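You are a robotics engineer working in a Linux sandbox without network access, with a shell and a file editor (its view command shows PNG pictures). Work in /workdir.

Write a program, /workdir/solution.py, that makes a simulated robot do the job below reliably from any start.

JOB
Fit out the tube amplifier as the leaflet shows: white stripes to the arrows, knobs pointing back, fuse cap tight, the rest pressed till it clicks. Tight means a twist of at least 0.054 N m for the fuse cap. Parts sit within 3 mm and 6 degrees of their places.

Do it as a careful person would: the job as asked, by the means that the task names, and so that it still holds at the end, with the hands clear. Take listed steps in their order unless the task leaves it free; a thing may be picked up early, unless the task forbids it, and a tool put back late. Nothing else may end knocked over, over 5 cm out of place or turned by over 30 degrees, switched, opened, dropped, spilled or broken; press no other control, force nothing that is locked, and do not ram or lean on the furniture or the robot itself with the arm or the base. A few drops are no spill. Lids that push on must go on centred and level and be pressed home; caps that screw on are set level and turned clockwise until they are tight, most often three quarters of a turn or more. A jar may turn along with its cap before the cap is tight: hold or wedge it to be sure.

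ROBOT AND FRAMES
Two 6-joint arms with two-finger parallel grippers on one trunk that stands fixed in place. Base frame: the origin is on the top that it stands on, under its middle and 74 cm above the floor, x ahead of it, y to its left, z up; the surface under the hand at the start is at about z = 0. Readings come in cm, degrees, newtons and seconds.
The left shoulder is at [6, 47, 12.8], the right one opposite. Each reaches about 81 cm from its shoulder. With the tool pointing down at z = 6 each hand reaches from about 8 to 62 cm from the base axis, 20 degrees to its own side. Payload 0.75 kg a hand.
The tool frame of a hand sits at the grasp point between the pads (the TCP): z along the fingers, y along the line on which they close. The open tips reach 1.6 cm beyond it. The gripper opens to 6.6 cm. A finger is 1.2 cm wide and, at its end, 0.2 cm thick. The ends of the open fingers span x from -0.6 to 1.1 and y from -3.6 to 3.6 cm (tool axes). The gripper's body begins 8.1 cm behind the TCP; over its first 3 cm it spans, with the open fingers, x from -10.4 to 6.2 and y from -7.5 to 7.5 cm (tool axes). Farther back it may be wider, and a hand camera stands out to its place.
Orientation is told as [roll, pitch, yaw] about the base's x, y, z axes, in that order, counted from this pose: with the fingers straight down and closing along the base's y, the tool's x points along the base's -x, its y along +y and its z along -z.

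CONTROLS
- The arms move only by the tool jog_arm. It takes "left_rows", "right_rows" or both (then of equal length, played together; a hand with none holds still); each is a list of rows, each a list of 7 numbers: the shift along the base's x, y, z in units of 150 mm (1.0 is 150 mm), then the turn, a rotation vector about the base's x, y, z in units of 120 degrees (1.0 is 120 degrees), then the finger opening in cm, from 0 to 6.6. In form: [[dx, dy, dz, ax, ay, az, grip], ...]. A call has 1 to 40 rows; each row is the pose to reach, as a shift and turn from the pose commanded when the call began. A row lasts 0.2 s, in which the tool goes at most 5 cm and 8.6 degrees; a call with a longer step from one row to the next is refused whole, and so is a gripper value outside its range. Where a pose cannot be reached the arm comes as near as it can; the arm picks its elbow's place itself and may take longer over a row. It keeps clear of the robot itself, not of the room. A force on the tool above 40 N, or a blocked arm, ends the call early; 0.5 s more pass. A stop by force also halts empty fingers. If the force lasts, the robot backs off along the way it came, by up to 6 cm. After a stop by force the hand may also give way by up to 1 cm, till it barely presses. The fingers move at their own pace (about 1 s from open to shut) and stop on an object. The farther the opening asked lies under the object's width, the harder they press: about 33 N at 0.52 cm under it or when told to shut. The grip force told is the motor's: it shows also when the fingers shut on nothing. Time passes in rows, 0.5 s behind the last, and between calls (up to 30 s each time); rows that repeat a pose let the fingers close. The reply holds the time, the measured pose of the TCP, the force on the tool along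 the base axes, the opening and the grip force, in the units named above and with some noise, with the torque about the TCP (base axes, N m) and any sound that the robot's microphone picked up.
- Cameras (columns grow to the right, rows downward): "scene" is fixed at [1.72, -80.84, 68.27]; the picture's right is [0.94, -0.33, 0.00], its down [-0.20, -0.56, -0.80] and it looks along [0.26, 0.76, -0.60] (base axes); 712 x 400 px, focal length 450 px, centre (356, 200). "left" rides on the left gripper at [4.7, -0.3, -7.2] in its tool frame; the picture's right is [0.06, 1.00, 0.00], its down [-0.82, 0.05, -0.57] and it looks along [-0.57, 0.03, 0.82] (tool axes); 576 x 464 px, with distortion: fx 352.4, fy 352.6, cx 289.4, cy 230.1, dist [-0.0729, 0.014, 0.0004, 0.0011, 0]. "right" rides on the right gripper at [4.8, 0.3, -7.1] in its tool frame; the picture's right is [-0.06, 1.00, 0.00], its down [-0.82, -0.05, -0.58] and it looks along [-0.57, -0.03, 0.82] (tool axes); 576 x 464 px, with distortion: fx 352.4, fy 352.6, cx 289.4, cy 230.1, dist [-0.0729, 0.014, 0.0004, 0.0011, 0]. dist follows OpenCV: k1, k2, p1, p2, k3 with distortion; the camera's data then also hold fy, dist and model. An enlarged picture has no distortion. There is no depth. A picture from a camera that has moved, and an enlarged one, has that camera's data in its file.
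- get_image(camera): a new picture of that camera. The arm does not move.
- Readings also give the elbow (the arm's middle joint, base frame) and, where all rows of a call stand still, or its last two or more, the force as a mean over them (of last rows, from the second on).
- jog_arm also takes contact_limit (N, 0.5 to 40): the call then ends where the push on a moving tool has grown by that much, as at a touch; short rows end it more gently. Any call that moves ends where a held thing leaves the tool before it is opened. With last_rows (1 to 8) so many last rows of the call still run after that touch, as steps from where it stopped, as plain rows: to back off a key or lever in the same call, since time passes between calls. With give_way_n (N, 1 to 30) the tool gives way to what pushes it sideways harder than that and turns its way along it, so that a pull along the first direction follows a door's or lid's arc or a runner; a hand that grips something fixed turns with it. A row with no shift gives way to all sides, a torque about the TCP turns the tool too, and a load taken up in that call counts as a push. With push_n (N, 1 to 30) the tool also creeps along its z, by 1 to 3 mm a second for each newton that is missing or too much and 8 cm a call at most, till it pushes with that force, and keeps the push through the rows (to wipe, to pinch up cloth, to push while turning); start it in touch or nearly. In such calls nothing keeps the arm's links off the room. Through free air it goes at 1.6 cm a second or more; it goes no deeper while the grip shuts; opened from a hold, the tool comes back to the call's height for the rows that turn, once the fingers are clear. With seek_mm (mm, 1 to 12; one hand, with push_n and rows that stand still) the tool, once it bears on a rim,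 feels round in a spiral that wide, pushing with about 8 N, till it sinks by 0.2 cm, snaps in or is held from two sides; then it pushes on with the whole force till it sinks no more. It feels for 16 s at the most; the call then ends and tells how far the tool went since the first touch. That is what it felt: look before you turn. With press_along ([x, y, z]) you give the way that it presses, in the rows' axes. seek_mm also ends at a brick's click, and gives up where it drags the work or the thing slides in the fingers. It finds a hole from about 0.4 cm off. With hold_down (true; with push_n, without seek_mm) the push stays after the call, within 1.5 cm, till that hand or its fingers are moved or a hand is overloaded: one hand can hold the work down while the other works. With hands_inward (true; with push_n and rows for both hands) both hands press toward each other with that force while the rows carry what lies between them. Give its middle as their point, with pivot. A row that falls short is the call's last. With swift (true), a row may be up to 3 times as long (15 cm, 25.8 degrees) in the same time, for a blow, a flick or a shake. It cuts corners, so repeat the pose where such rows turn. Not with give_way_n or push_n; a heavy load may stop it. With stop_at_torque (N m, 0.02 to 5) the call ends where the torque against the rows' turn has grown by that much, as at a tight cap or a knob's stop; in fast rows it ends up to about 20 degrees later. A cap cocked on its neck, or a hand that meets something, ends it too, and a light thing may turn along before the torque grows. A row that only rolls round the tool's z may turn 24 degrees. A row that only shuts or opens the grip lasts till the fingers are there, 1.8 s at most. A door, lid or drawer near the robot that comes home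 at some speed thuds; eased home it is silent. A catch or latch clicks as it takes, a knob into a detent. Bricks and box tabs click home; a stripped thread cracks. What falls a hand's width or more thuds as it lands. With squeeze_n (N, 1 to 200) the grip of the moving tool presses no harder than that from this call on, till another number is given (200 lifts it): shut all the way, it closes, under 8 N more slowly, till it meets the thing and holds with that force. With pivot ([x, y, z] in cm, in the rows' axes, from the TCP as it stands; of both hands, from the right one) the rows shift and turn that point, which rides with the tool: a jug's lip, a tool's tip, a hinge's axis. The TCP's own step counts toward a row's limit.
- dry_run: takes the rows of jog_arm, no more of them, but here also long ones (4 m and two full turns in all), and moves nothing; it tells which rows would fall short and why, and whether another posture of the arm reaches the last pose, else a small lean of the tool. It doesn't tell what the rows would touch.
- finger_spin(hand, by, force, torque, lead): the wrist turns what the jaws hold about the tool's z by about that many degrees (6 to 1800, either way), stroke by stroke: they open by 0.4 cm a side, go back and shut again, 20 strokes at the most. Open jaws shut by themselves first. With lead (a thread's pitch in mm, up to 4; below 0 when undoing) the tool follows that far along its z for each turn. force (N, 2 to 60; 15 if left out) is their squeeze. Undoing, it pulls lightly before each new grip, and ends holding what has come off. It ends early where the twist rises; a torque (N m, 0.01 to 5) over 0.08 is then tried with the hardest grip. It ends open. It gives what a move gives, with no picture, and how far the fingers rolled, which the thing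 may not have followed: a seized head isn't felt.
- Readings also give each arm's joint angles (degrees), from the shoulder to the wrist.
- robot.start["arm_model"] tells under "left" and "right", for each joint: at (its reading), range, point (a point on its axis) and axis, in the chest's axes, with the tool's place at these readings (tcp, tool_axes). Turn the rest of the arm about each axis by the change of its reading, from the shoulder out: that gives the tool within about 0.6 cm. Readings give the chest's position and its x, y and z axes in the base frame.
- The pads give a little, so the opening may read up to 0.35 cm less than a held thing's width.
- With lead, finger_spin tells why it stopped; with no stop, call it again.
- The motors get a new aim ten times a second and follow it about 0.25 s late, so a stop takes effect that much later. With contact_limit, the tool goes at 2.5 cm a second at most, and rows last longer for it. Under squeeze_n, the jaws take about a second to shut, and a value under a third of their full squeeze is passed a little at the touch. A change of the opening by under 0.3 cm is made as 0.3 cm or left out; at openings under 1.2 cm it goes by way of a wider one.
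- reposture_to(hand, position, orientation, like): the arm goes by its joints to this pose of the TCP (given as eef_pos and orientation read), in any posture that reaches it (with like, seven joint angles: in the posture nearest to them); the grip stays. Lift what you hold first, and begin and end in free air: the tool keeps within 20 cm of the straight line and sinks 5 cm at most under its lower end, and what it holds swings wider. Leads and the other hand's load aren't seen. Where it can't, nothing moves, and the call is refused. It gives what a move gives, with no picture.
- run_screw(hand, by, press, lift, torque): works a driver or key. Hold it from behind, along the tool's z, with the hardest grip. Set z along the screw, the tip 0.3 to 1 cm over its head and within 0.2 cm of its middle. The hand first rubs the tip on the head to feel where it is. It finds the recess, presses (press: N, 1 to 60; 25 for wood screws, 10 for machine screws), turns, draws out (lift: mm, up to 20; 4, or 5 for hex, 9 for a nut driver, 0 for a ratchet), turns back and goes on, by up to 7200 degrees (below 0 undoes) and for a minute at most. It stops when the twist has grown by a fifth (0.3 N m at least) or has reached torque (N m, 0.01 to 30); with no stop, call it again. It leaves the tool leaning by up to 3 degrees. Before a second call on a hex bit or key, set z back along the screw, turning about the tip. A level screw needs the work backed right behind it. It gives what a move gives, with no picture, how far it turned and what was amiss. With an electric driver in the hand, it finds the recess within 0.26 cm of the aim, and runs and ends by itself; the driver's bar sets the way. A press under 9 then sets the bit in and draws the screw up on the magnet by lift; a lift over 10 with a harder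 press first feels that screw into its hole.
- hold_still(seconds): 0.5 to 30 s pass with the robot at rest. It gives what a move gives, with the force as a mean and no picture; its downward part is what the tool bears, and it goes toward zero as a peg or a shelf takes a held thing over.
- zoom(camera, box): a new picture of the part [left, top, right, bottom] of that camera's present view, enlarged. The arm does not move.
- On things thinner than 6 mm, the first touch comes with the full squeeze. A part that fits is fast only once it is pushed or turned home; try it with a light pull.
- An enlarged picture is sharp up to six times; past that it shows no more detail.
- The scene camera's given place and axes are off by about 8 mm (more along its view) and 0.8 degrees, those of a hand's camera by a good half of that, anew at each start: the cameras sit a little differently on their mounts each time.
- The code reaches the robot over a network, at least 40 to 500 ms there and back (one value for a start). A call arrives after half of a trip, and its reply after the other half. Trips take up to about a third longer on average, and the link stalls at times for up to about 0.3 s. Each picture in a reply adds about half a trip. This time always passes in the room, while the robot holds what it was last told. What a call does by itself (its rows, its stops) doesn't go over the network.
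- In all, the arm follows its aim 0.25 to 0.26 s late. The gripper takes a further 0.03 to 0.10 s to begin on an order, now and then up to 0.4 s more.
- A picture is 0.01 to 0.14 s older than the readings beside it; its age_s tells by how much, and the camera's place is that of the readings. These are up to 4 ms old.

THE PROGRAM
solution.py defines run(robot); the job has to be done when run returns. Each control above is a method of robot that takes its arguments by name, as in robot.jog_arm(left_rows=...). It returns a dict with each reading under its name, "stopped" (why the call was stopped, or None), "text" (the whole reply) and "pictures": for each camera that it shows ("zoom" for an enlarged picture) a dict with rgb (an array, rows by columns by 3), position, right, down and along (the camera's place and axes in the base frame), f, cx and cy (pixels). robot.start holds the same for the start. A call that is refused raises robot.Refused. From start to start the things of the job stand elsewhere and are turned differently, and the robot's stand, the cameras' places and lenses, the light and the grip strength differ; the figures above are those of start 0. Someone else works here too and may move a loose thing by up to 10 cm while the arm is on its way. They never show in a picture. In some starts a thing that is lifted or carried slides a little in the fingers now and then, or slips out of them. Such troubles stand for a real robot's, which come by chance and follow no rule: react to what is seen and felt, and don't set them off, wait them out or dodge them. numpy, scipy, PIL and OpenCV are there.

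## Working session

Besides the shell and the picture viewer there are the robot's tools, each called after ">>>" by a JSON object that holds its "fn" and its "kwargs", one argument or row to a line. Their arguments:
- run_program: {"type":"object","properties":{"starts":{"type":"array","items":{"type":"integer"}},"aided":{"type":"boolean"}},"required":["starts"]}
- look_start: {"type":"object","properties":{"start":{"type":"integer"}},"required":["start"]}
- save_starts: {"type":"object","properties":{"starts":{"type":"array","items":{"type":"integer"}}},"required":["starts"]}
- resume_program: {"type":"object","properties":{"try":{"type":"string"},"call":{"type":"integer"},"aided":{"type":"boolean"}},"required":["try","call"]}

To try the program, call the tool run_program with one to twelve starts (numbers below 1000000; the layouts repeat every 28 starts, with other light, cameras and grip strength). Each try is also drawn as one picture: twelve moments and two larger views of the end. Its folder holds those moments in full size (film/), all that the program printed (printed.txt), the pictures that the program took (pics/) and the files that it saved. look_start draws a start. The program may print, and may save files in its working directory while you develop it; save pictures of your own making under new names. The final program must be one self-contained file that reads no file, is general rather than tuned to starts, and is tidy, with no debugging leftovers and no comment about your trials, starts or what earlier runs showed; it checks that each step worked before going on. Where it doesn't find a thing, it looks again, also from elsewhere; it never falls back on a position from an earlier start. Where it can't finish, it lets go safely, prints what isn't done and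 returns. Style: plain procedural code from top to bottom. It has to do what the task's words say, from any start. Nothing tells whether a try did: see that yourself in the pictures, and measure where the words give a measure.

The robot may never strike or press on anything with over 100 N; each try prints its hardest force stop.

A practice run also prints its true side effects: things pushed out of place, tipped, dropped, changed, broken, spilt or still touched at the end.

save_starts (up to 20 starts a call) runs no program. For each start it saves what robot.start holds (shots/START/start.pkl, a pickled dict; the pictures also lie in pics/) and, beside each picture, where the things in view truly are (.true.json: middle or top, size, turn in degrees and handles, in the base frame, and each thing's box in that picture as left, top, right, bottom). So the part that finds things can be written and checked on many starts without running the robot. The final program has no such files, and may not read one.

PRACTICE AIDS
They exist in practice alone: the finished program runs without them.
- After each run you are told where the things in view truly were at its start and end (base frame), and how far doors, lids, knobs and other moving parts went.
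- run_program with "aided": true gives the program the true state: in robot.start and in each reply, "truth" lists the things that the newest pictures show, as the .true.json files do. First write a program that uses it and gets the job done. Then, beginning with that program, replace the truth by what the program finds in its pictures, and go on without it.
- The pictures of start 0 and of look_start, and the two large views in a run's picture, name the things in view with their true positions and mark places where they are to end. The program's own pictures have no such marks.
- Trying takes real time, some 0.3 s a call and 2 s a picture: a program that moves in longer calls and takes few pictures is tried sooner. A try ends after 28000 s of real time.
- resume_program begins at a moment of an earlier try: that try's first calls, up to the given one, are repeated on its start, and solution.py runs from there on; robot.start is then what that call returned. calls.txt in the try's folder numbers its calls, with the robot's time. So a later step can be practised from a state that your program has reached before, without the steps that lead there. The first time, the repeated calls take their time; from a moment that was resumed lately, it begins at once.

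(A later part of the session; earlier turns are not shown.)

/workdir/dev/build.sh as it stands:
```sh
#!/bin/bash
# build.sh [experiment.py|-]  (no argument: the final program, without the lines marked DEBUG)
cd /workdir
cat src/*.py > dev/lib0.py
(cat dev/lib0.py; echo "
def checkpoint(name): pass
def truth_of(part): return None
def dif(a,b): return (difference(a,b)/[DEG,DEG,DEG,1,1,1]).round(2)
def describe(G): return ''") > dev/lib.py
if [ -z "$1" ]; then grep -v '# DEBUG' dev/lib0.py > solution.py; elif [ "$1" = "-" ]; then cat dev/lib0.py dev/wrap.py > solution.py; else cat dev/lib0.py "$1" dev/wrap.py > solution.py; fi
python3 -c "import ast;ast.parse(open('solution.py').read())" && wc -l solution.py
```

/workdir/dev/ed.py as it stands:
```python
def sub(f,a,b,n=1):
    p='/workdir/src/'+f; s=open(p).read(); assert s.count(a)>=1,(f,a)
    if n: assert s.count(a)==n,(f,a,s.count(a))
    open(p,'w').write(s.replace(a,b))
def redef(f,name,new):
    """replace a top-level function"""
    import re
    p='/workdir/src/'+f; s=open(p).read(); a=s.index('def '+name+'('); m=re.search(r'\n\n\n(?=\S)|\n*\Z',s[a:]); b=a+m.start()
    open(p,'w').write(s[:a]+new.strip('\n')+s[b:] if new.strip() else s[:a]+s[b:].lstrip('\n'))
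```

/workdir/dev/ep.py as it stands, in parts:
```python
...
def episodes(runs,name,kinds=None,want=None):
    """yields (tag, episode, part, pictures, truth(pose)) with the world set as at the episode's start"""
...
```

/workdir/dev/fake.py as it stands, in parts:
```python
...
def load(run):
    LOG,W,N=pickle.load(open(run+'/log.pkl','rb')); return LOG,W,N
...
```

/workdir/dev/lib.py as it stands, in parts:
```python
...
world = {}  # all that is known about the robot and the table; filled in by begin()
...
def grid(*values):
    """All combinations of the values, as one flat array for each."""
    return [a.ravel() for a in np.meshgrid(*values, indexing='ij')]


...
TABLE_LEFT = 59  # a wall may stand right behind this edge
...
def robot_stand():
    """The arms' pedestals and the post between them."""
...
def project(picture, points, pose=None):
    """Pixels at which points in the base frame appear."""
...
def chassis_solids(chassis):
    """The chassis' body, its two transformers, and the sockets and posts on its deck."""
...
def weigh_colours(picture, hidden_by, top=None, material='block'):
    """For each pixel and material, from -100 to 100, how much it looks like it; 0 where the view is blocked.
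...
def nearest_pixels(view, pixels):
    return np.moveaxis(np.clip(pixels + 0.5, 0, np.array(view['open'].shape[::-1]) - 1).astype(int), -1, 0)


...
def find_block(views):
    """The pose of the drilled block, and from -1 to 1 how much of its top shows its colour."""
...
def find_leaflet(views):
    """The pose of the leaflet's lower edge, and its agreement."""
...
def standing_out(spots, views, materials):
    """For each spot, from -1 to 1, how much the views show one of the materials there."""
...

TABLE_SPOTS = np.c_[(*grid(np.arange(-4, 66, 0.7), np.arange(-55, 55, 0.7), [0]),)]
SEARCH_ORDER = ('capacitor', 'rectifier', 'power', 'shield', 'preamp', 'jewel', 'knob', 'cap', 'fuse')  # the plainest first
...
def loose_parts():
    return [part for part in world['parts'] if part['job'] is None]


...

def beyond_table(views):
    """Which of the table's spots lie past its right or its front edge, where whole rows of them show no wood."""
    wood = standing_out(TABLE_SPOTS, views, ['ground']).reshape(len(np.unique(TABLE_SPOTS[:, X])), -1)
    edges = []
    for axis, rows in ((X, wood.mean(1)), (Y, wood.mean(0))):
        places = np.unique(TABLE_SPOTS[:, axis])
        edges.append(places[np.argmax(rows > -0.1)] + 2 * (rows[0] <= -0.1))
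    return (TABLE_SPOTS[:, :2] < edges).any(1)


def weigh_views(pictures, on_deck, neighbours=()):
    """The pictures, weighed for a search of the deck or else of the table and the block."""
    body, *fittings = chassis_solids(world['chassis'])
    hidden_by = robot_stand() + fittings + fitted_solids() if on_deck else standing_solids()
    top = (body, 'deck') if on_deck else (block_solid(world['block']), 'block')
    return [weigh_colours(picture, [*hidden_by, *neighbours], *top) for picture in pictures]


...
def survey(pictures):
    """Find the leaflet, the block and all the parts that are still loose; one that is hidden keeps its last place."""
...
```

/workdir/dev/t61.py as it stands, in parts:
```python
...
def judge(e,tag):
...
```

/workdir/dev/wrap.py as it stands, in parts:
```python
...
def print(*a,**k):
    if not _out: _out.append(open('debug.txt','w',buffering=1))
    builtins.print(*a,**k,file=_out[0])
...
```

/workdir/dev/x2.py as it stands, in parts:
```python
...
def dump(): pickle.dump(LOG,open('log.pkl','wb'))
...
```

View /workdir/view/a.png

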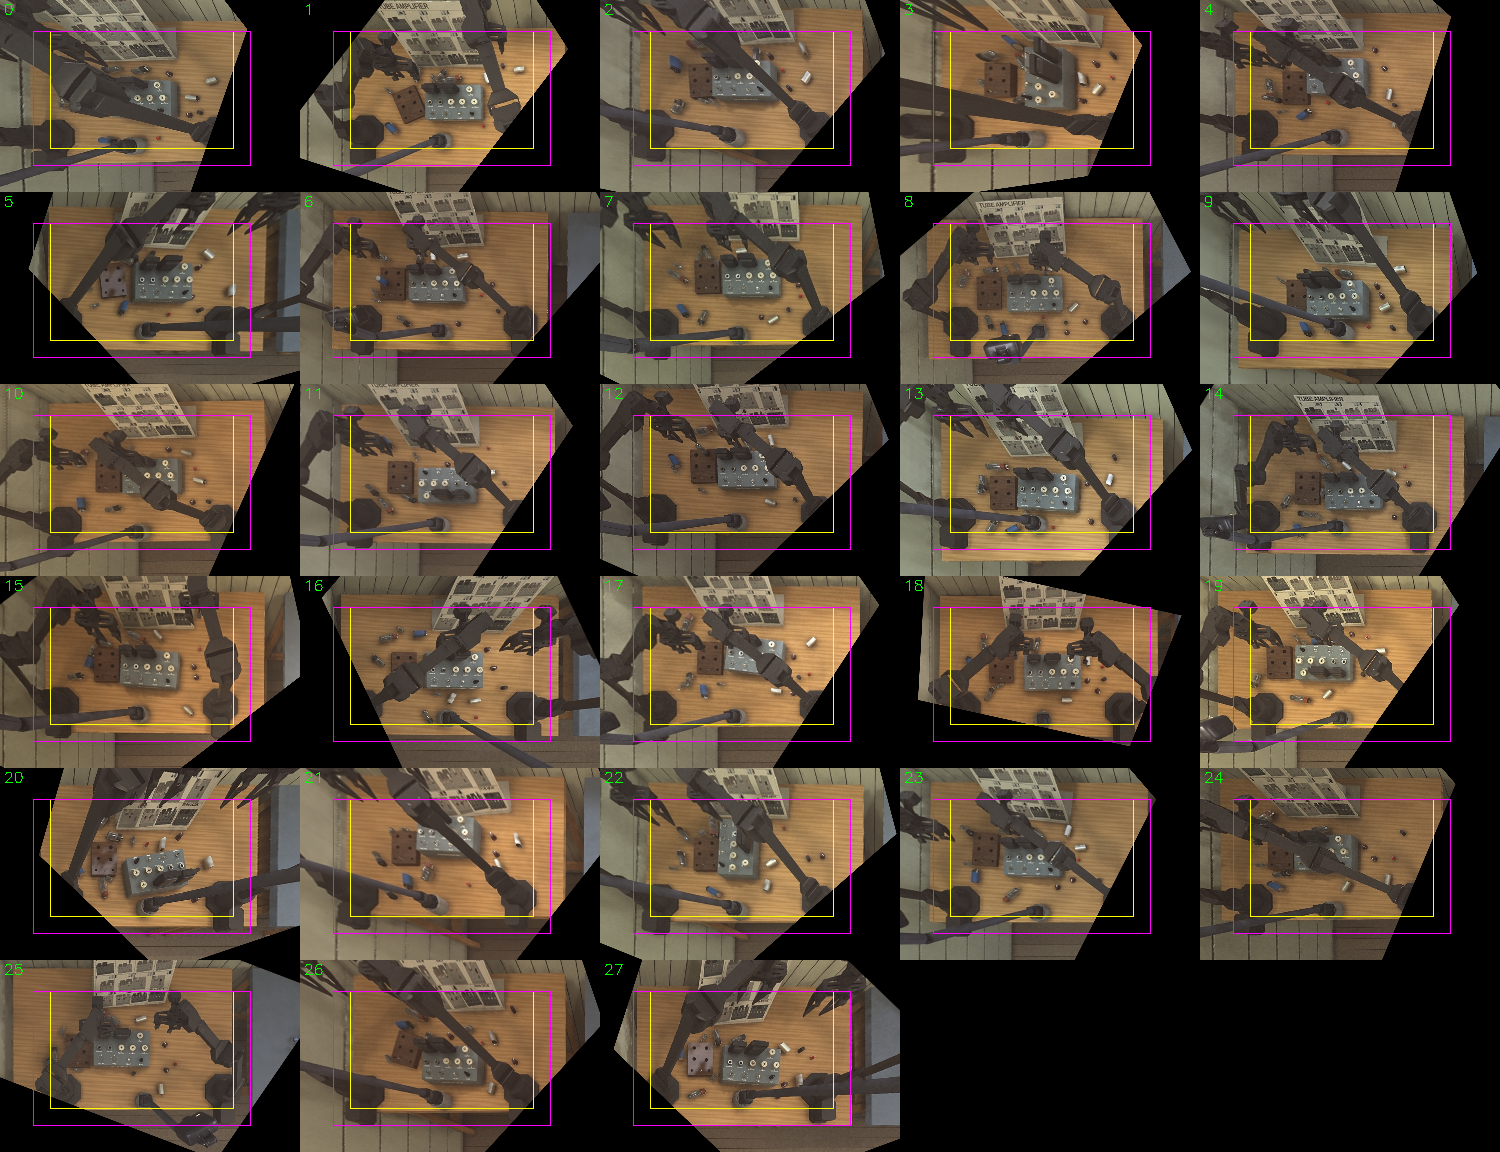

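```bash
cd /workdir; grep -l "survey(" dev/t*.py | xargs ls -lt | head -5; cat dev/wrap.py; for f in $(grep -l "survey(" dev/t*.py | xargs ls -t | head -2); do echo "--- $f"; cat $f; done; cat dev/dl.py dev/ep.py | head -80
```

```text
-rw-r--r-- 1 agent agent 1227 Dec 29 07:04 dev/t112.py
-rw-r--r-- 1 agent agent  745 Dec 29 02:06 dev/t95.py
-rw-r--r-- 1 agent agent  484 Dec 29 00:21 dev/t86.py
-rw-r--r-- 1 agent agent  890 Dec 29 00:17 dev/t83.py
-rw-r--r-- 1 agent agent  644 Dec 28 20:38 dev/t74.py


# ======== development harness ========
import pickle, time, traceback, os
np.set_printoptions(precision=2, suppress=True, linewidth=200)
LOG=[]; NOTES={}
def _strip(r): return {k:({c:{a:b for a,b in p.items() if a!='rgb'} for c,p in v.items()} if k=='pictures' else v) for k,v in r.items()}
class Proxy:
    def __init__(s,robot):
        s._r=robot; s.start=robot.start; s.Refused=robot.Refused; LOG.append(('start',{},_strip(robot.start))); s.truth={}
        s._note(robot.start)
    def _note(s,r): s.last=r
    def __getattr__(s,name):
        def call(**kw):
            try: r=getattr(s._r,name)(**kw)
            except s.Refused as e:
                print('REFUSED',name,str(e)[:300]); LOG.append((name,kw,str(e))); raise
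            LOG.append((name,kw,_strip(r))); s._note(r)
            if name not in('get_image','zoom','dry_run'):
                extra=[l for l in r['text'].split('\n') if l.strip() and not l.startswith(('left_','right_','chest','time_s','right joints','left joints','stops so far','stopped in'))]
                if extra or r['stopped']: print(f'  [{len(LOG)-1} {name}]',r['stopped'],' | '.join(extra)[:400])
            return r
        return call
def _clean(x):
    if isinstance(x,dict): return {k:_clean(v) for k,v in x.items() if k not in('robot','plan','marks') and not (isinstance(v,np.ndarray) and v.size>20000)}
    if isinstance(x,(list,tuple)): return [_clean(v) for v in x]
    return x
_main=globals().get('experiment') or run
import builtins, resource, copy
_out=[]; EPISODES=[]; _open=[]
def print(*a,**k):
    if not _out: _out.append(open('debug.txt','w',buffering=1))
    builtins.print(*a,**k,file=_out[0])
def _hook(name):
    f=globals()[name]
    def g(*a,**k):
        e=dict(name=name,call=len(LOG)-1,pictures=[],state=_clean(({k:v for k,v in world.items() if k not in('passes','grasps','marks')},a)),error=None)
        e['index']=[i for i,p in enumerate(world['parts']) if any(p is x for x in a)]; EPISODES.append(e); _open.append(e)
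        if name=='survey': e['state']=(e['state'][0],None); e['pictures']=[_bare(p) for p in a[0]]
        try: return f(*a,**k)
        except Setback as x: e['error']=str(x); raise
        finally: _open.pop(); e['after']=_clean(world['parts']); e['end']=len(LOG)-1
    globals()[name]=g
def _bare(p): return copy.deepcopy({k:v for k,v in p.items() if k not in('rgb','robot')})
for _n in('measure_resting','measure_held','measure_standing','close_on','survey'): _hook(_n)
_take=take_picture
def take_picture(*a):
    p=_take(*a); p['call']=len(LOG)-1
    if _open: _open[-1]['pictures'].append(_bare(p))
    return p
def run(robot):
    t=time.process_time()
    try: _main(Proxy(robot))
    except Exception: print(traceback.format_exc()[-1500:]); builtins.print(traceback.format_exc()[-500:])
    finally:
        pickle.dump((LOG,_clean(world),_clean(NOTES)),open('log.pkl','wb')); pickle.dump(EPISODES,open('episodes.pkl','wb'))
        print('calls',len(LOG),'cpu %.0f'%(time.process_time()-t)); L=open('debug.txt').read().split('\n')
        builtins.print(' | '.join(l[:70] for l in L if l[:1].isalpha() and not l.startswith(('checkpoint','left [','right [','calib')))[-500:],'rss',resource.getrusage(0).ru_maxrss//1000)
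BASE=[0]
def checkpoint(name):
    W=_clean({k:v for k,v in world.items() if k not in('passes','grasps')}); n=len(LOG)-1+BASE[0]
    pickle.dump((n,W),open(f'cp_{name}.pkl','wb')); print(f'checkpoint {name} call {n}')
def restore(robot,path):
    n,W=pickle.load(open('/workdir/runs/'+path,'rb')); BASE[0]=n
    world.clear(); world.update(W); world.update(robot=robot,marks=deck_marks(draw_deck()),passes={},grasps={})
    for h in HANDS: world[h]['lens']['rgb']=np.zeros((464,576,3),np.uint8)
    for h in HANDS: world[h].setdefault('strain',np.zeros(6)); world[h].setdefault('told_shift',np.zeros(3))
    world.setdefault('clicks',0); world.setdefault('tried',[])
    for p in world['parts']:
        if p['holder']: p.setdefault('width',world[p['holder']]['width'])
    take_readings(robot.start)
TRUE={'capacitor':'filter','rectifier':'brown','power':'black','preamp':'small','shield':'tube shield','cap':'fuse cap','jewel':'pilot','knob':'pointer','fuse':'glass fuse'}
def truth_of(part):
    """true middle (calibrated frame) minus believed, tilt, yaw - from the last reply with truth"""
    ch=None; hit=None
    for e in LOG[::-1]:
        if not isinstance(e[2],dict): continue
        for t in e[2].get('truth') or []:
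            if 'chassis' in t['name'] and ch is None: ch=t
        if hit is None:
            c=[t for t in e[2].get('truth') or [] if t['name'].startswith(TRUE[part['kind']])]
            if c: hit=c
        if ch and hit: break
    if not(ch and hit): return None
    W=world['chassis']@shift(-.1,.3,0)@inverse(shift(*ch['centre'][:2],0)@turn(Z,ch['yaw']*DEG)); mid=apply(pose_of(part),middle_of(part['kind']))
    t=min(hit,key=lambda t:length(apply(W,t['centre'])-mid))
    return f"{(apply(W,t['centre'])-mid).round(2)} t{t['tilt']} y{t['yaw']:.0f}"
def state(part,seat,tag=''):
    h=part['holder']; p=inverse(seat)@pose_of(part); r=LOG[-1][2]
    print(f'{tag} pos {p[:3,3]} rot {(rotation_vector(p)/DEG).round(1)} F {world[h]["force"]@seat[:3,:3]} w {world[h]["width"]}')
def dif(a,b): return (difference(a,b)/[DEG,DEG,DEG,1,1,1]).round(2)
def describe(G):
    p=apply(G,(0,0,1.)); return f'h{p[2]:.1f}/t{np.arccos(-G[2,2])/DEG:.0f}/a{(heading(G[:3,1])/DEG-90)%360:.0f}'+('/end' if abs(G[2,1])>.7 else '')
--- dev/t112.py
from ep import *
import lib
sys.path.insert(0,'/tmp'); import old_lib as old
from t61 import judge
for tag,e,part,P,truth in episodes('051_*','survey'):
    old.world=world
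    out=[]
    for m in (old,lib):
        m.RANDOM=np.random.default_rng(3); world['parts']=[]
        m.survey([dict(p) for p in P]); out.append([p['pose'] for p in world['parts']])
    print('survey diff',np.abs(np.array(out[0])-out[1]).max()); judge(e,tag)
    for part in world['parts']:
        k=part['kind']; near=sorted(P,key=lambda p:length(project(p,part['pose'][:3,3])-(288,200)))[:2]; res=[]
        for m in (old,lib):
            m.RANDOM=np.random.default_rng(3); S=m.surroundings([part])
            pose,fit=m.fit_either_way(k,part['pose'],near+P[:1],m.free_in_fingers(np.eye(4),.2),S)
            res.append(np.r_[pose.ravel(),fit,(m.find_mark(k,pose,near,S) or 0) if k in MARKS else 0,m.copper_stem(pose,near),m.part_balls(k).ravel(),m.clearance('left',np.array([REST,REST+.3]),S),
                 m.direction(.3,np.arange(4.)).ravel(),m.FORE_BALLS.ravel(),m.joints_for('left',pose@FINGERS_DOWN)[0],m.solid_mask(near[0],S[-1]).sum(),len(str(m.surface_of(k,True)))])
        print(k,np.abs(res[0]-res[1]).max(),round(fit,2),end='; ')
--- dev/t95.py
from ep import *
import lib,time
from t61 import judge
fr=lib.find_resting; S={}
def spy(kind,views,spots):
    f=fr(kind,views,spots); S.setdefault(kind+('D' if over_deck(spots).all() else ''),[]).append(round(float(max([s for p,s in f],default=0)),2)); return f
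lib.find_resting=spy
for tag,e,part,P,truth in episodes(sys.argv[1],'survey',want=lambda e:e['call']>200):
    S.clear(); world['lost']=set(sys.argv[2].split() or OUTLINES); t=time.time()
    if len(sys.argv)>3: world['not_there']['fuse'].append(fuse_in_block()[0][:3,3])
    try: survey(P); judge(e,tag+' %.0fs '%(time.time()-t)+' '.join(f'{k[:3]+k[-1]*k.endswith("D")}{v}' for k,v in S.items()).replace(', ','/').replace('0.','.')+'\n    ')
    except Setback as x: print(tag,x)
from kin import *
import pickle, cv2, glob
np.set_printoptions(precision=3,suppress=True,linewidth=170)
def Kof(p): return np.array([[p['f'],0,p['cx']],[0,p.get('fy',p['f']),p['cy']],[0,0,1.]])
def Dof(p): return np.array(p.get('dist',np.zeros(5)),float)
def project(p,C,X):
    X=np.asarray(X,float); Y=(X-C[:3,3])@C[:3,:3]
    z=np.maximum(Y[...,2],1e-3); x=Y[...,0]/z; y=Y[...,1]/z
    if 'dist' in p:
        k1,k2,p1,p2,_=p['dist']; r2=x*x+y*y; k=1+k1*r2+k2*r2*r2
        x,y=x*k+2*p1*x*y+p2*(r2+2*x*x),y*k+p1*(r2+2*y*y)+2*p2*x*y
    return np.stack([p['cx']+p['f']*x,p['cy']+p.get('fy',p['f'])*y],-1)
def loadpics(run):
    L=pickle.load(open(run+'/log.pkl','rb')); out=[]
    for e in L:
        if e[0]=='pic':
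            p=dict(e[4]); p['file']=run+'/'+e[2]; p['hand']=e[1]; p['read']=e[5]; p['truth']=e[6]; out.append(p)
    return L,out
def ortho(p,im,C,z,res=20,W=(-18,18,-12,12)):
    xs=np.arange(W[0]*res,W[1]*res)/res; ys=-np.arange(-W[3]*res,-W[2]*res)/res
    X,Y=np.meshgrid(xs,ys); u=project(p,C,np.stack([X,Y,X*0+z],-1)).astype(np.float32)
    return cv2.remap(im,u[...,0],u[...,1],cv2.INTER_LINEAR)
def chT(L):
    t=[t for t in L[0][1]['truth'] if 'chassis' in t['name']][0]
    return TT(Rz(np.radians(t['yaw'])),[t['centre'][0],t['centre'][1],0])
from data import *
import glob,copy
TRUE={'capacitor':'filter','rectifier':'brown','power':'black','preamp':'small','shield':'tube shield','cap':'fuse cap','jewel':'pilot','knob':'pointer','fuse':'glass fuse'}
def lost_of(run,e,lost):
    if isinstance(lost,dict): return lost
    import re
    D={l.split()[1]:np.array(re.findall(r'\[(.*)\]',l)[0].split(),float)*(1,1,0) for l in open(run+'/debug.txt') if l.startswith('DROP')}
    return {k:D.get(k,np.array([25,0,0.])) for k in lost}
def episodes(runs,name,kinds=None,want=None):
    """yields (tag, episode, part, pictures, truth(pose)) with the world set as at the episode's start"""
    for run in sorted(f for p in runs.split() for f in glob.glob('/workdir/runs/'+p)):
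        if not glob.glob(run+'/episodes.pkl'): continue
        r=Replay(run); ch=[t for e in r.LOG if isinstance(e[2],dict) for t in e[2].get('truth') or [] if 'chassis' in t['name']]
        for e in pickle.load(open(run+'/episodes.pkl','rb')):
            if e['name']!=name: continue
            W=copy.deepcopy(e['state'][0]); part=W['parts'][e['index'][0]] if e['index'] else None
            for p in W['parts']: p.setdefault('mark',0); p['job']=p['job'] and (p['job'][0],tuple(p['job'][1]),p['job'][2])
            if kinds and part['kind'] not in kinds or want and not want(e): continue
            world.clear(); world['back']=62; world.update(W); world.setdefault('berth',.8); world['lost']=lost_of(run,e,world.get('lost',{})); world.setdefault('in_vain',world['not_there'] if isinstance(world.get('not_there'),dict) else {k:[] for k in OUTLINES}); world.update(robot=r,marks=deck_marks(draw_deck()),passes={},grasps={})
            for h in HANDS: world[h]['lens']['rgb']=np.zeros((464,576,3),np.uint8)
            P=[dict(p,rgb=cv2.imread(r.F[p['call']])[:,:,::-1].copy()) for p in e['pictures']]
            def truth(kind,pose):
                if not ch: return None
                M=world['chassis']@shift(-.1,.3,0)@inverse(shift(*ch[0]['centre'][:2],0)@turn(Z,ch[0]['yaw']*DEG)); mid=apply(pose,middle_of(kind))
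                c=[t for x in r.LOG[e['call']+1:e['end']+1] if isinstance(x[2],dict) for t in x[2].get('truth') or [] if t['name'].startswith(TRUE[kind])]
                if not c: return None
                t=min(c,key=lambda t:length(apply(M,t['centre'])-mid)); ax=(M@turn(Z,t['yaw']*DEG)@turn(Y,t['tilt']*DEG))[:3,2]
                return (apply(M,t['centre'])-mid).round(2),t['tilt'],round(angle_between(ax,pose[:3,2])/DEG)
            yield run.split('/')[-1].replace('_start','/')+':'+str(e['call']),e,part,P,truth
```

```bash
cd /workdir; cat src/12_handling.py | grep -v '# DEBUG'; ls runs/*/log.pkl | wc -l; ls -d runs/05[2-9]* runs/060* | tr '\n' ' '
```

```text
# ---------------------------------------------------------------- handling

PADS = np.array([0, 0, 1.0])  # where the fingers bear on a part, in the tool frame
NO_FURTHER = {'left': 0, 'right': 0}  # the costs to go where any grasp will do


def centred(in_tool):
    """A part's pose in the tool frame once the pads have squared it up between them."""
    axis, spot = in_tool[:3, Z], apply(in_tool, (0, 0, apply(inverse(in_tool), PADS)[Z]))
    if abs(axis[Y]) > 0.7:
        return in_tool
    square = nudge(np.r_[np.cross(axis, unit(axis * (1, 0, 1))), 0, 0, 0])
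    return shift(spot[X], 0, spot[Z]) @ square @ shift(*-spot) @ in_tool


def reach_for(hand, pose):
    q = joints_for(hand, pose)[0]
    if joint_margin(q) < -3 * DEG:
        raise Setback(f'the {hand} arm does not reach there')
    travel(hand, q)


def ease_to(hand, goal):
    """Go a short way in a straight line and settle there; meeting anything is a setback."""
    if glide(hand, goal, stride=0.8)['stopped']:
        raise Setback(f'the {hand} hand was stopped on its way')
    settle(hand, goal)


def close_on(hand, part, grasp, width, spare=SPARE):
    """Go up to a part, make sure of its pose with the hand's own camera, and shut the fingers on it."""
    kind, pose = part['kind'], pose_of(part)
    world['tried'].append(pose @ grasp)
    set_fingers(hand, width + SPARE)
    reach_for(hand, pose @ grasp @ shift(0, 0, -BACK_OFF))
    picture = take_picture(hand, apply(pose, middle_of(kind)), size_of(kind) + 1)
    pose = pose_of(part)
    freedom = free_on_top(0.1) if part['holder'] is None else free_in_fingers(tool_pose(part['holder']), 0.05)
    seen, fit = fit_edges(kind, pose, [picture], freedom, surroundings(without=[part]))
    if fit < 0.4:
        raise Setback(f'the {kind} is not where it was')
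    try:
        if spare < SPARE:
            set_fingers(hand, width + spare)
        ease_to(hand, seen @ grasp @ shift(0, 0, -2.5))
        ease_to(hand, seen @ grasp)
        held = set_fingers(hand, 0)
        if not max(width - 0.6, width / 2) < held < width + 0.6:
            raise Setback(f'the fingers shut to {held:.1f} cm, which is not the {kind}')
    except Setback:
        set_fingers(hand, width + spare)
        glide(hand, seen @ grasp @ shift(0, 0, -BACK_OFF))
        raise
    part.update(holder=hand, width=held, mark=min(part['mark'], KNOWN), in_tool=centred(inverse(tool_pose(hand)) @ seen))


def let_go(hand, back=BACK_OFF):
    """Open the fingers a little and draw them back along themselves."""
    set_fingers(hand, world[hand]['width'] + SPARE)
    glide(hand, tool_pose(hand) @ shift(0, 0, -back), stride=1.0)


def best_pick(kind, pose, solids, to_go=NO_FURTHER):
    """The least cost of getting a resting part home, and the hand, grasp, width and spare opening to begin with."""
    grasps, widths, misfit = grasps_of(kind)
    choices = []
    for hand in HANDS:
        onwards = np.minimum(to_go[hand], misfit + SET_DOWN_COST[kind])
        costs = pick_costs(hand, pose @ grasps, widths + SPARE, solids) + onwards
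        choices.append((costs.min(), hand, grasps[costs.argmin()], widths[costs.argmin()], SPARE))
    if min(choice[0] for choice in choices) > SET_DOWN_COST[kind] + 2:
        grasps, widths = pinches_of(kind)
        for hand in HANDS:
            costs = pick_costs(hand, pose @ grasps, widths + SPARE / 2, solids, 0.55, -0.15) + SET_DOWN_COST[kind] + 2
            choices.append((costs.min(), hand, grasps[costs.argmin()], widths[costs.argmin()], SPARE / 2))
    return min(choices, key=lambda choice: choice[0])


def pick_up(part, to_go=NO_FURTHER):
    """Lift a resting part in the grasp that gets it home most easily."""
    cost, hand, *grip = best_pick(part['kind'], part['pose'], surroundings(without=[part]), to_go)
    if cost >= HOPELESS:
        world['in_vain'][part['kind']].append(apply(part['pose'], middle_of(part['kind'])))
        raise Setback(f"there is no way to take the {part['kind']}")
    rest(OTHER[hand])
    close_on(hand, part, *grip)
    glide(hand, shift(0, 0, 4) @ tool_pose(hand), stride=0.8)


def free_spot(part, to_go):
    """A pose on the table from which a held part is easy to take anew, and how high over it the hand has to stop."""
    kind, hand, solids, count = part['kind'], part['holder'], surroundings(), 4000
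    spots = TABLE_SPOTS[(np.abs(TABLE_SPOTS[:, :2] - (27, 0)) < (23, 32)).all(1)]
    spots = spots[gap_at(spots + (0, 0, 1), solids) > min(size_of(kind) + 1.5, 3.9)]
    rests = rest_poses(kind)
    rests = rests[usual(kind, rests) | (kind in SHORT_PARTS)]
    headings, spins = turn(Z, RANDOM.uniform(0, 2 * np.pi, (2, count)))
    poses = shift(*RANDOM.choice(spots, count).T) @ headings @ RANDOM.choice(rests, count) @ spins
    poses = poses[gap_to_solids(carry(poses, part_balls(kind)), solids) > 1.5]
    for short in (0, 0.5, 1.2):  # the fingers may reach lower than the part does
        tools = shift(0, 0, short) @ poses @ inverse(part['in_tool'])
        costs = pick_costs(hand, tools, np.full(len(poses), part['width'] + SPARE), solids, 0.55) + 4 * ~usual(kind, poses)
        if costs.min() < HOPELESS:
            break
    else:
        raise Setback(f'there is no place to set the {kind} down')
    out_of_reach = np.maximum(length(poses[:, :2, 3] - SHOULDER[OTHER[hand]][:2]) - 55, 0)
    solids += [solid for job in JOBS for solid in part_solids(job[0], seat_of(job))]
    some, totals = np.argsort(costs + 0.3 * out_of_reach + RANDOM.uniform(0, 1, len(poses)))[:80], []
    for i in some:
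        totals.append(costs[i] + min(best_pick(kind, poses[i], solids, to_go)[0], 100))
        if len(totals) >= 16 and min(totals) < costs.min() + SET_DOWN_COST[kind]:
            break
    return poses[some[np.argmin(totals)]], short


def hover(part, pose, height, leeway=1):
    """Hold a part over a pose and measure it there; tells whether it sits in the fingers about as was thought."""
    planned = over(part, pose, height)
    rest(OTHER[part['holder']])
    reach_for(part['holder'], planned)
    measure_held(part)
    change = difference(planned, over(part, pose, height)) / leeway
    return length(change[:3]) < 12 * DEG and length(change[3:]) < 0.8


def set_down(part, to_go=NO_FURTHER):
    """Put a held part down gently on a free spot of the table."""
    kind, hand, (pose, short) = part['kind'], part['holder'], free_spot(part, to_go)
    if not hover(part, pose, short + 4, leeway=2):
        raise Setback(f'the {kind} has shifted in the fingers')
    ease_to(hand, over(part, pose, short + 0.8))
    press(hand, over(part, pose, short), apply(part['in_tool'], middle_of(kind)), 7)
    ease_off(hand)
    part.update(holder=None, pose=pose)
    let_go(hand)


def taking_costs(part, to_go):
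    """The cost of getting a held part home through the other hand, for each grasp of that hand."""
    grasps, widths, _ = grasps_of(part['kind'])
    return crowding(inverse(part['in_tool']), part['width'], grasps, widths) + to_go[OTHER[part['holder']]]


def hand_over(part, to_go):
    """Pass a held part to the other hand; tells whether there was a way to."""
    kind, giver = part['kind'], part['holder']
    taker, (grasps, widths, _) = OTHER[giver], grasps_of(kind)
    for measured in (False, True):
        costs = taking_costs(part, to_go)
        for best in np.argsort(costs)[:12]:
            place = meeting(giver, inverse(part['in_tool']), grasps[best], kind, (part['width'], widths[best]))
            if place is not None and costs[best] < HOPELESS:
                break
        else:
            return False
        rest(taker)
        reach_for(giver, place @ inverse(part['in_tool']))
        if not measured:
            measure_held(part)
    close_on(taker, part, grasps[best], widths[best])
    let_go(giver, 6)
    rest(giver)
    return True


def show_mark(part):
    """Hold a part up in free air with its mark towards the other hand's camera, and measure it there."""
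    kind, hand = part['kind'], part['holder']
    for azimuth, roll in zip(RANDOM.normal(0, 20 * DEG, 20), RANDOM.uniform(0, 2 * np.pi, 20)):
        viewer = cameras_looking(middle_of(kind), 20, 70 * DEG, azimuth, roll) @ inverse(world[OTHER[hand]]['mount'])
        place = meeting(hand, inverse(part['in_tool']), viewer, kind, (part['width'], OPEN))
        if place is not None:
            reach_for(hand, place @ inverse(part['in_tool']))
            measure_held(part)
            break
    if part['mark'] == UNKNOWN:
        part['in_tool'] = part['in_tool'] @ turn(Z, 100 * DEG)
    else:
        part['mark'] = CHECKED


def grip_of(part):
    """The grasp in which a part is held and its width, each as a list of one."""
    return inverse(part['in_tool'])[None], np.array([part['width']])


def best_seat(part, job):
    """The cost of fitting a held part as it is held, and its seat, turned to suit the arm where that is free."""
    kind = part['kind']
    seats = seat_of(job) @ turn(Z, np.zeros(1) if kind in MARKS else TURNS)
    costs = fit_costs(part['holder'], kind, seats, *grip_of(part), surroundings())
    return costs.min(), seats[costs.argmin()]


def bring_over(part, job):
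    """Get a part into a hand that can fit it and hold it, measured, over its seat; gives the seat."""
    kind, to_go = part['kind'], costs_to_go(part, job)
    for _ in range(8):
        if part['holder'] is None:
            measure_resting(part)
            pick_up(part, to_go)
        cost, seat = best_seat(part, job)
        passing, setting_down = taking_costs(part, to_go).min(), SET_DOWN_COST[kind]
        if cost < min(passing, setting_down):
            as_thought = hover(part, seat, ENTRY[kind] + HOVER)
            if kind in MARKS and part['mark'] != CHECKED and covering(kind, *grip_of(part)) < 0.7:
                show_mark(part)
            elif as_thought:
                return seat
        elif passing > setting_down or not hand_over(part, to_go):
            set_down(part, to_go)
    raise Setback(f'no grasp of the {kind} that would fit it has come about')


173
runs/052_start260 runs/052_start261 runs/052_start262 runs/052_start263 runs/052_start264 runs/052_start265 runs/052_start266 runs/052_start267 runs/052_start268 runs/053_start260 runs/053_start268 runs/054_start1 runs/054_start10 runs/054_start13 runs/054_start16 runs/054_start18 runs/054_start21 runs/054_start24 runs/054_start26 runs/054_start4 runs/054_start6 runs/055_start12 runs/055_start260 runs/055_start268 runs/055_start3 runs/056_start270 runs/056_start271 runs/056_start272 runs/056_start273 runs/056_start274 runs/056_start275 runs/056_start276 runs/056_start277 runs/056_start278 runs/056_start279 runs/057_start271 runs/058_start271 runs/059_start271 runs/060_start280 runs/060_start281 runs/060_start282 runs/060_start283 runs/060_start284 runs/060_start285 runs/060_start286 runs/060_start287 runs/060_start289 runs/060_start291 runs/060_start293 runs/060_start295 
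```

```bash
cd /workdir/dev; cat t61.py; cat > t122.py <<'E'
from ep import *
import lib,pickle
xs,ys=np.arange(-20,66,0.7),np.arange(-76,66,0.7)
S=np.c_[(*grid(xs,ys,[0]),)]; out={}
for tag,e,part,P,truth in episodes('052_* 054_* 060_* 051_* 050_* 049_* 048_*','survey',want=lambda e:e['call']<200):
    lay=int(tag.split('/')[1].split(':')[0])%28
    if lay in out: continue
    hidden_by = robot_stand() + chassis_solids(world['chassis'])
    views=[weigh_colours(p,hidden_by) for p in P]
    world['leaflet'],world['block']=find_leaflet(views)[0],find_block(views)[0]
    views=weigh_views(P,False)
    seen=np.zeros(len(S))
    for v in views:
        c,r=nearest_pixels(v,project(v,S)); seen+=v['open'][r,c]
    out[lay]=(tag,standing_out(S,views,['ground']).reshape(len(xs),-1),seen.reshape(len(xs),-1))
pickle.dump((xs,ys,out),open('/tmp/wood.pkl','wb')); print(sorted(out))
E
OMP_NUM_THREADS=1 timeout 560 python3 t122.py; cat > t123.py <<'E'
import pickle,cv2,numpy as np
xs,ys,out=pickle.load(open('/tmp/wood.pkl','rb')); I=[]
for lay in sorted(out):
    tag,w,seen=out[lay]; im=np.uint8(127+127*w)[::-1,::-1]; im=cv2.cvtColor(im,cv2.COLOR_GRAY2BGR); im[seen[::-1,::-1]==0]=(120,60,0)
    im=cv2.resize(im,None,fx=1.45,fy=1.45,interpolation=cv2.INTER_NEAREST); px=lambda x,y:(int((ys[-1]-y)/.7*1.45),int((xs[-1]-x)/.7*1.45))
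    cv2.rectangle(im,px(66,55),px(-4,-55),(0,255,255),1); cv2.putText(im,tag,(3,14),0,.45,(0,255,0),1); I.append(np.pad(im,((0,3),(0,3),(0,0))))
I+=[0*I[0]]*(-len(I)%5); cv2.imwrite('/workdir/view/a.png',np.vstack([np.hstack(I[i:i+5]) for i in range(0,len(I),5)]))
E
rm -f ../view/a.png; python3 t123.py
```

```text
from ep import *
import lib
KIND={'fil':'capacitor','bro':'rectifier','bla':'power','sma':'preamp','tub':'shield','fus':'cap','pil':'jewel','poi':'knob','gla':'fuse'}
def judge(e,tag):
    r=world['robot']; ch=[t for x in r.LOG if isinstance(x[2],dict) for t in x[2].get('truth') or [] if 'chassis' in t['name']][0]
    M=world['chassis']@shift(-.1,.3,0)@inverse(shift(*ch['centre'][:2],0)@turn(Z,ch['yaw']*DEG)); T={}
    for p in e['pictures']:
        for t in r.LOG[p['call']][2].get('truth') or []:
            if t['name'][:3] in KIND: T[t['name'],tuple(np.round(t['centre']))]=t
    out=[]; fitted=[p for p in world['parts'] if p['job']]; used=set()
    for t in T.values():
        k=KIND[t['name'][:3]]; at=apply(M,t['centre']); c=[p for p in world['parts'] if p['kind']==k]
        d=[length(apply(p['pose'],middle_of(k))-at) for p in c]
        if not c or min(d)>2.5: out.append(f'MISS {k}{at.round()} t{t["tilt"]}'); continue
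        p=c[np.argmin(d)]; used.add(id(p)); ax=(M@turn(Z,t['yaw']*DEG)@turn(Y,t['tilt']*DEG))[:3,2]; a=abs(np.arccos(np.clip(p['pose'][2,2],-1,1))/DEG-t['tilt'])
        if k in('shield','fuse'): a=min(a,180-a)
        if min(d)>1 or a>25: out.append(f'{k} off {min(d):.1f}/{a:.0f}')
    out+=[f'FALSE {p["kind"]}{p["pose"][:3,3].round()}' for p in world['parts'] if id(p) not in used and not p['job']]
    print(tag,len(T),'; '.join(out),flush=True)
if __name__=='__main__':
  for tag,e,part,P,truth in episodes(sys.argv[1],'survey'):
    try: survey(P); judge(e,tag)
    except Setback as x: print(tag,x)Traceback (most recent call last):
  File "/workdir/dev/t122.py", line 5, in <module>
    for tag,e,part,P,truth in episodes('052_* 054_* 060_* 051_* 050_* 049_* 048_*','survey',want=lambda e:e['call']<200):
                              ~~~~~~~~^^^^^^^^^^^^^^^^^^^^^^^^^^^^^^^^^^^^^^^^^^^^^^^^^^^^^^^^^^^^^^^^^^^^^^^^^^^^^^^^^^
  File "/workdir/dev/ep.py", line 21, in episodes
    P=[dict(p,rgb=cv2.imread(r.F[p['call']])[:,:,::-1].copy()) for p in e['pictures']]
                             ~~~^^^^^^^^^^^
KeyError: 6
Traceback (most recent call last):
  File "/workdir/dev/t123.py", line 2, in <module>
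    xs,ys,out=pickle.load(open('/tmp/wood.pkl','rb')); I=[]
                          ~~~~^^^^^^^^^^^^^^^^^^^^^^
FileNotFoundError: [Errno 2] No such file or directory: '/tmp/wood.pkl'
```

View /workdir/view/a.png

```text
The path /workdir/view/a.png does not exist. Please provide a valid path.
```

```bash
cd /workdir; df -h . | tail -1; for d in runs/0{3,4,5,6}*; do if [ -f $d/episodes.pkl ] && [ $(ls $d/pics 2>/dev/null | wc -l) -gt 40 ]; then echo -n "${d#runs/} "; fi; done; echo; cat dev/data.py
```

```text
/dev/vda        252G  7.1G   75G   9% /
051_start242 053_start260 053_start268 055_start12 055_start260 055_start268 055_start3 059_start271 060_start280 060_start281 060_start282 060_start283 060_start284 060_start285 060_start286 060_start287 060_start289 060_start291 060_start293 060_start295 
from fake import *
RUNS=['013_start0','013_start3']+['014_start%d'%n for n in (1,4,6,9,11,12,21,22,24)]
KIND={'fil':'capacitor','bro':'rectifier','bla':'power','sma':'preamp','tub':'shield','fus':'cap','pil':'jewel','poi':'knob','gla':'fuse','dri':'block','amp':'amp'}
def opened(run):
    r=Replay('/workdir/runs/'+run); r.restore(); T=r.N['truth']
    ch=[t for t in T if 'chassis' in t['name']][0]
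    W=world['chassis']@inverse(shift(*ch['centre'][:2],0)@turn(Z,ch['yaw']*DEG))
    for t in T: t['at']=apply(W,t['centre']); t['kind']='leaflet' if 'leaf' in t['name'] else KIND[t['name'][:3]]
    return r,T
def at_checkpoint(run,name):
    """Replay of a (possibly resumed) run, with the world of a checkpoint; gives replay, LOG index of the checkpoint"""
    r=Replay('/workdir/runs/'+run); n,W=pickle.load(open(f'/workdir/runs/{run}/cp_{name}.pkl','rb'))
    world.clear(); world.update(W); world.update(robot=r,marks=deck_marks(draw_deck()),passes={},grasps={})
    for h in HANDS: world[h]['lens']['rgb']=np.zeros((464,576,3),np.uint8)
    world.setdefault('clicks',0); world.setdefault('tried',[])
    for p in world['parts']: p.setdefault('width',0)
    total=len(open(f'/workdir/runs/{run}/calls.txt').read().strip().split('\n')); base=total-(len(r.LOG)-1)
    return r,n-base
```

```bash
cd /workdir/dev; sed -i "s/'052_\* 054_\* 060_\* 051_\* 050_\* 049_\* 048_\*'/'060_* 051_start242 055_*'/" t122.py; OMP_NUM_THREADS=1 timeout 560 python3 t122.py; rm -f ../view/a.png; python3 t123.py
```

```text
[0, 1, 2, 3, 4, 5, 6, 7, 8, 9, 11, 12, 13, 15, 16, 18]
```

View /workdir/view/a.png

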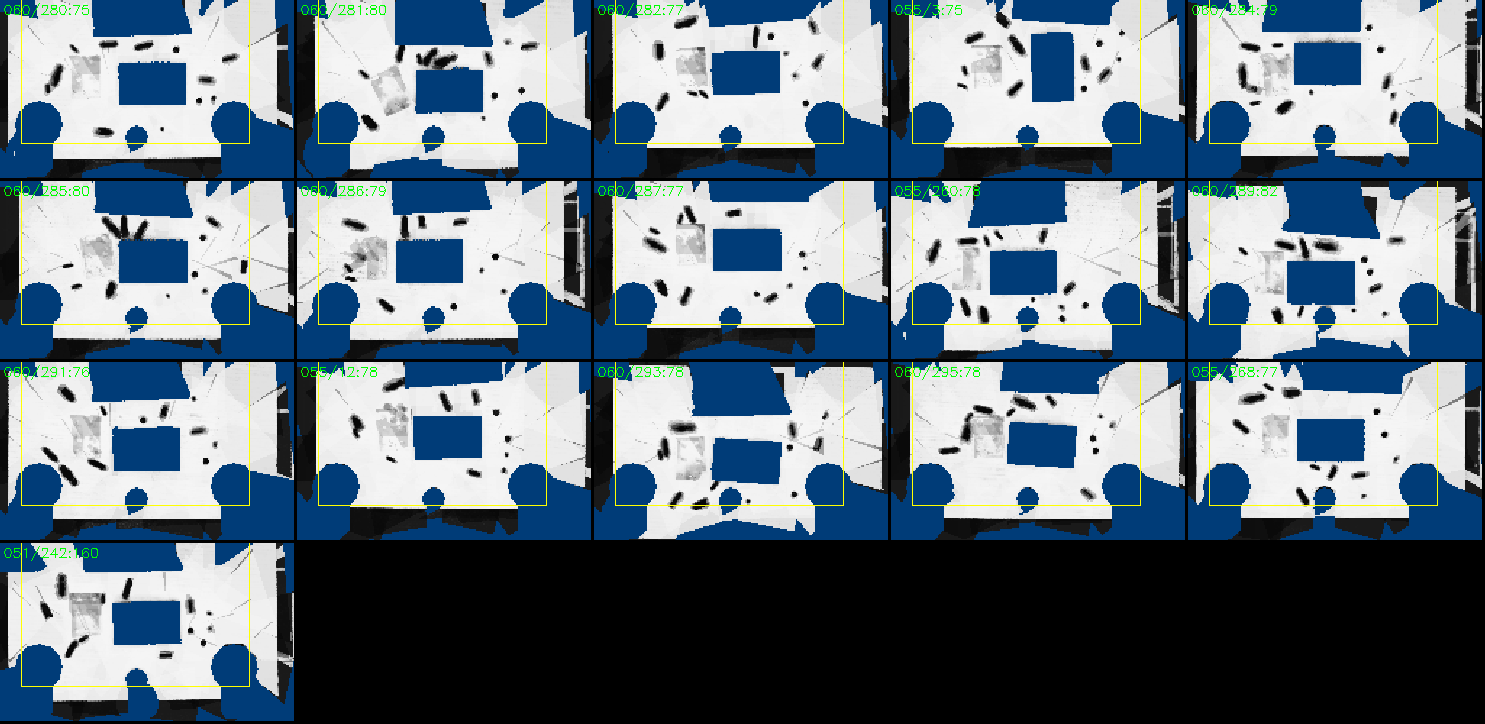

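```bash
cd /workdir; cat > /tmp/p.py <<'E'
from ed import *
f='src/10_looking.py'
sub(f,"np.arange(-4, 66, 0.7), np.arange(-55, 55, 0.7)","np.arange(-18, 66, 0.7), np.arange(-76, TABLE_LEFT, 0.7)",1)
redef(f,'beyond_table','''def beyond_table(views):
    """Which spots lie past the table's edges: going out from its middle, it ends at the first row that shows no wood."""
    wood = standing_out(TABLE_SPOTS, views, ['ground']).reshape(len(np.unique(TABLE_SPOTS[:, X])), -1)
    beyond = np.zeros(len(TABLE_SPOTS), bool)
    for places, rows in ((TABLE_SPOTS[:, X], wood.mean(1)), (TABLE_SPOTS[:, Y], wood.mean(0))):
        for edge in np.unique(places)[rows < -0.1]:
            beyond |= places < edge + 2 if edge < 20 else places > edge - 2
    return beyond
''')
E
cat dev/ed.py; PYTHONPATH=dev python3 /tmp/p.py; dev/build.sh -; grep -n "def beyond_table" -A 12 src/10_looking.py; cd dev; cat > t124.py <<'E'
from ep import *
import lib,time
from t61 import judge
bt=lib.beyond_table; R=[]
def spy(v):
    b=bt(v); s=TABLE_SPOTS[~b]; R[:]=[s[:,0].min().round(),s[:,0].max().round(),s[:,1].min().round(),s[:,1].max().round()]; return b
lib.beyond_table=spy
for tag,e,part,P,truth in episodes(sys.argv[1],'survey'):
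    t=time.time()
    try: survey(P); judge(e,f'{tag} {time.time()-t:.0f}s {list(map(int,R))}')
    except Setback as x: print(tag,x)
    except IndexError: print(tag,list(map(int,R)),'no truth',[(p['kind'][:3],*map(int,p['pose'][:2,3])) for p in loose_parts() if p['pose'][0,3]<0 or abs(p['pose'][1,3])>50])
E
(OMP_NUM_THREADS=1 timeout 560 python3 t124.py '060_start28[0-6]' > /tmp/a.txt 2>&1 &  OMP_NUM_THREADS=1 timeout 560 python3 t124.py '060_start28[7-9] 060_start29* 055_* 051_start242' > /tmp/b.txt 2>&1; wait); cat /tmp/a.txt /tmp/b.txt | cut -c1-200
```

```text
def sub(f,a,b,n=1):
    p='/workdir/src/'+f; s=open(p).read(); assert s.count(a)>=1,(f,a)
    if n: assert s.count(a)==n,(f,a,s.count(a))
    open(p,'w').write(s.replace(a,b))
def redef(f,name,new):
    """replace a top-level function"""
    import re
    p='/workdir/src/'+f; s=open(p).read(); a=s.index('def '+name+'('); m=re.search(r'\n\n\n(?=\S)|\n*\Z',s[a:]); b=a+m.start()
    open(p,'w').write(s[:a]+new.strip('\n')+s[b:] if new.strip() else s[:a]+s[b:].lstrip('\n'))
2691 solution.py
30:def beyond_table(views):
31-    """Which of the table's spots lie past its right or its front edge, where whole rows of them show no wood."""
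32-    wood = standing_out(TABLE_SPOTS, views, ['ground']).reshape(len(np.unique(TABLE_SPOTS[:, X])), -1)
33-    edges = []
34-    for axis, rows in ((X, wood.mean(1)), (Y, wood.mean(0))):
35-        places = np.unique(TABLE_SPOTS[:, axis])
36-        edges.append(places[np.argmax(rows > -0.1)] + 2 * (rows[0] <= -0.1))
37-    return (TABLE_SPOTS[:, :2] < edges).any(1)
38-
39-
40-def weigh_views(pictures, on_deck, neighbours=()):
41-    """The pictures, weighed for a search of the deck or else of the table and the block."""
42-    body, *fittings = chassis_solids(world['chassis'])
060/280:75 40s [-4, 65, -55, 55] 13 
060/281:80 53s [-4, 65, -55, 55] 13 
060/282:77 40s [-4, 65, -55, 55] 13 
060/282:371 36s [-4, 65, -55, 55] 13 
060/283:75 38s [-4, 65, -55, 55] 13 
060/283:259 47s [-4, 65, -55, 55] 13 
060/283:453 34s [-4, 65, -55, 55] 13 
060/284:79 51s [-4, 65, -55, 55] 13 
060/285:80 49s [-4, 65, -55, 55] 13 power off 1.9/0
060/285:139 55s [-4, 65, -55, 55] 13 power off 1.9/0
060/286:79 38s [-4, 65, -55, 55] 13 
060/286:292 62s [-4, 65, -55, 55] 13 
051/242:160 49s [-4, 65, -55, 55] 13 
055/12:78 43s [-4, 65, -55, 55] 13 
055/12:695 39s [-4, 65, -55, 55] 13 
055/260:78 38s [-4, 65, -55, 55] 13 
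055/260:306 56s [-4, 65, -55, 55] 13 
055/268:77 37s [-4, 65, -55, 55] 13 
055/3:75 45s [-4, 65, -55, 55] 13 
055/3:1358 21s [-4, 65, -55, 55] 12 MISS jewel[ 9. -5.  1.] t135; FALSE jewel[12. -6.  0.]
055/3:1414 23s [-4, 65, -55, 55] 12 MISS jewel[ 9. -5.  1.] t135; FALSE jewel[12. -6.  0.]
055/3:1469 21s [-4, 65, -55, 55] 12 MISS jewel[ 9. -5.  1.] t135; FALSE jewel[12. -6.  0.]
055/3:1525 21s [-4, 65, -55, 55] 12 MISS jewel[ 9. -5.  1.] t135; FALSE jewel[12. -6.  0.]
060/287:77 39s [-4, 65, -55, 55] 13 
060/289:82 46s [-4, 65, -55, 55] 13 
060/289:500 28s [-4, 65, -55, 55] 13 
060/291:76 35s [-4, 65, -55, 55] 13 Traceback (most recent call last):
  File "/tmp/p.py", line 3, in <module>
    sub(f,"np.arange(-4, 66, 0.7), np.arange(-55, 55, 0.7)","np.arange(-18, 66, 0.7), np.arange(-76, TABLE_LEFT, 0.7)",1)
    ~~~^^^^^^^^^^^^^^^^^^^^^^^^^^^^^^^^^^^^^^^^^^^^^^^^^^^^^^^^^^^^^^^^^^^^^^^^^^^^^^^^^^^^^^^^^^^^^^^^^^^^^^^^^^^^^^^^^^
  File "/workdir/dev/ed.py", line 2, in sub
    p='/workdir/src/'+f; s=open(p).read(); assert s.count(a)>=1,(f,a)
                           ~~~~^^^
FileNotFoundError: [Errno 2] No such file or directory: '/workdir/src/src/10_looking.py'
```

```bash
cd /workdir; sed -i "s#f='src/10_looking.py'#f='10_looking.py'#" /tmp/p.py; PYTHONPATH=dev python3 /tmp/p.py && dev/build.sh && diff solution.py backup/final_16.py | head -40; cd dev
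(OMP_NUM_THREADS=1 timeout 560 python3 t124.py '060_start28[0-6]' > /tmp/a.txt 2>&1 &  OMP_NUM_THREADS=1 timeout 560 python3 t124.py '060_start28[7-9] 060_start29* 055_start12 055_start26* 051_start242' > /tmp/b.txt 2>&1; wait); cat /tmp/a.txt /tmp/b.txt | cut -c1-200
```

```text
2569 solution.py
1537c1537
< TABLE_SPOTS = np.c_[(*grid(np.arange(-18, 66, 0.7), np.arange(-76, TABLE_LEFT, 0.7), [0]),)]
---
> TABLE_SPOTS = np.c_[(*grid(np.arange(-4, 66, 0.7), np.arange(-55, 55, 0.7), [0]),)]
1565c1565
<     """Which spots lie past the table's edges: going out from its middle, it ends at the first row that shows no wood."""
---
>     """Which of the table's spots lie past its right or its front edge, where whole rows of them show no wood."""
1567,1571c1567,1571
<     beyond = np.zeros(len(TABLE_SPOTS), bool)
<     for places, rows in ((TABLE_SPOTS[:, X], wood.mean(1)), (TABLE_SPOTS[:, Y], wood.mean(0))):
<         for edge in np.unique(places)[rows < -0.1]:
<             beyond |= places < edge + 2 if edge < 20 else places > edge - 2
<     return beyond
---
>     edges = []
>     for axis, rows in ((X, wood.mean(1)), (Y, wood.mean(0))):
>         places = np.unique(TABLE_SPOTS[:, axis])
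>         edges.append(places[np.argmax(rows > -0.1)] + 2 * (rows[0] <= -0.1))
>     return (TABLE_SPOTS[:, :2] < edges).any(1)
060/280:75 38s [-9, 66, -66, 58] 13 
060/281:80 44s [-14, 66, -71, 56] 13 
060/282:77 35s [-4, 66, -71, 55] 13 
060/282:371 30s [-4, 66, -71, 56] 13 
060/283:75 32s [-3, 66, -71, 56] 13 MISS cap[ 50. -45.   1.] t0; FALSE cap[ 10. -74.   1.]
060/283:259 45s [-3, 66, -71, 56] 13 
060/283:453 31s [-3, 66, -71, 56] 13 
060/284:79 43s [-8, 66, -67, 58] 13 
060/285:80 40s [-8, 66, -71, 55] 13 power off 1.9/0
060/285:139 56s [-8, 66, -71, 55] 13 power off 1.9/0
060/286:79 32s [-8, 66, -61, 58] 13 
060/286:292 59s [-9, 66, -61, 58] 13 
060/286:643 60s [-8, 66, -61, 58] 13 
051/242:160 40s [-8, 66, -66, 58] 13 
055/12:78 35s [-3, 66, -72, 55] 13 
055/12:695 35s [-3, 66, -72, 55] 13 
055/260:78 34s [-14, 66, -61, 58] 13 
055/260:306 47s [-15, 66, -61, 58] 13 
055/268:77 33s [-8, 66, -66, 58] 13 
060/287:77 37s [-3, 66, -72, 55] 13 
060/289:82 41s [-18, 62, -61, 58] 13 
060/289:500 23s [-18, 62, -61, 58] 13 
060/291:76 35s [-8, 66, -66, 58] 13 
060/293:78 36s [-18, 62, -71, 55] 13 power off 1.0/0
060/293:1088 18s [-18, 62, -71, 55] 12 
060/295:78 43s [-8, 66, -72, 55] 13 MISS cap[ 35. -40.   1.] t0; FALSE cap[ 55. -71.   0.]
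```

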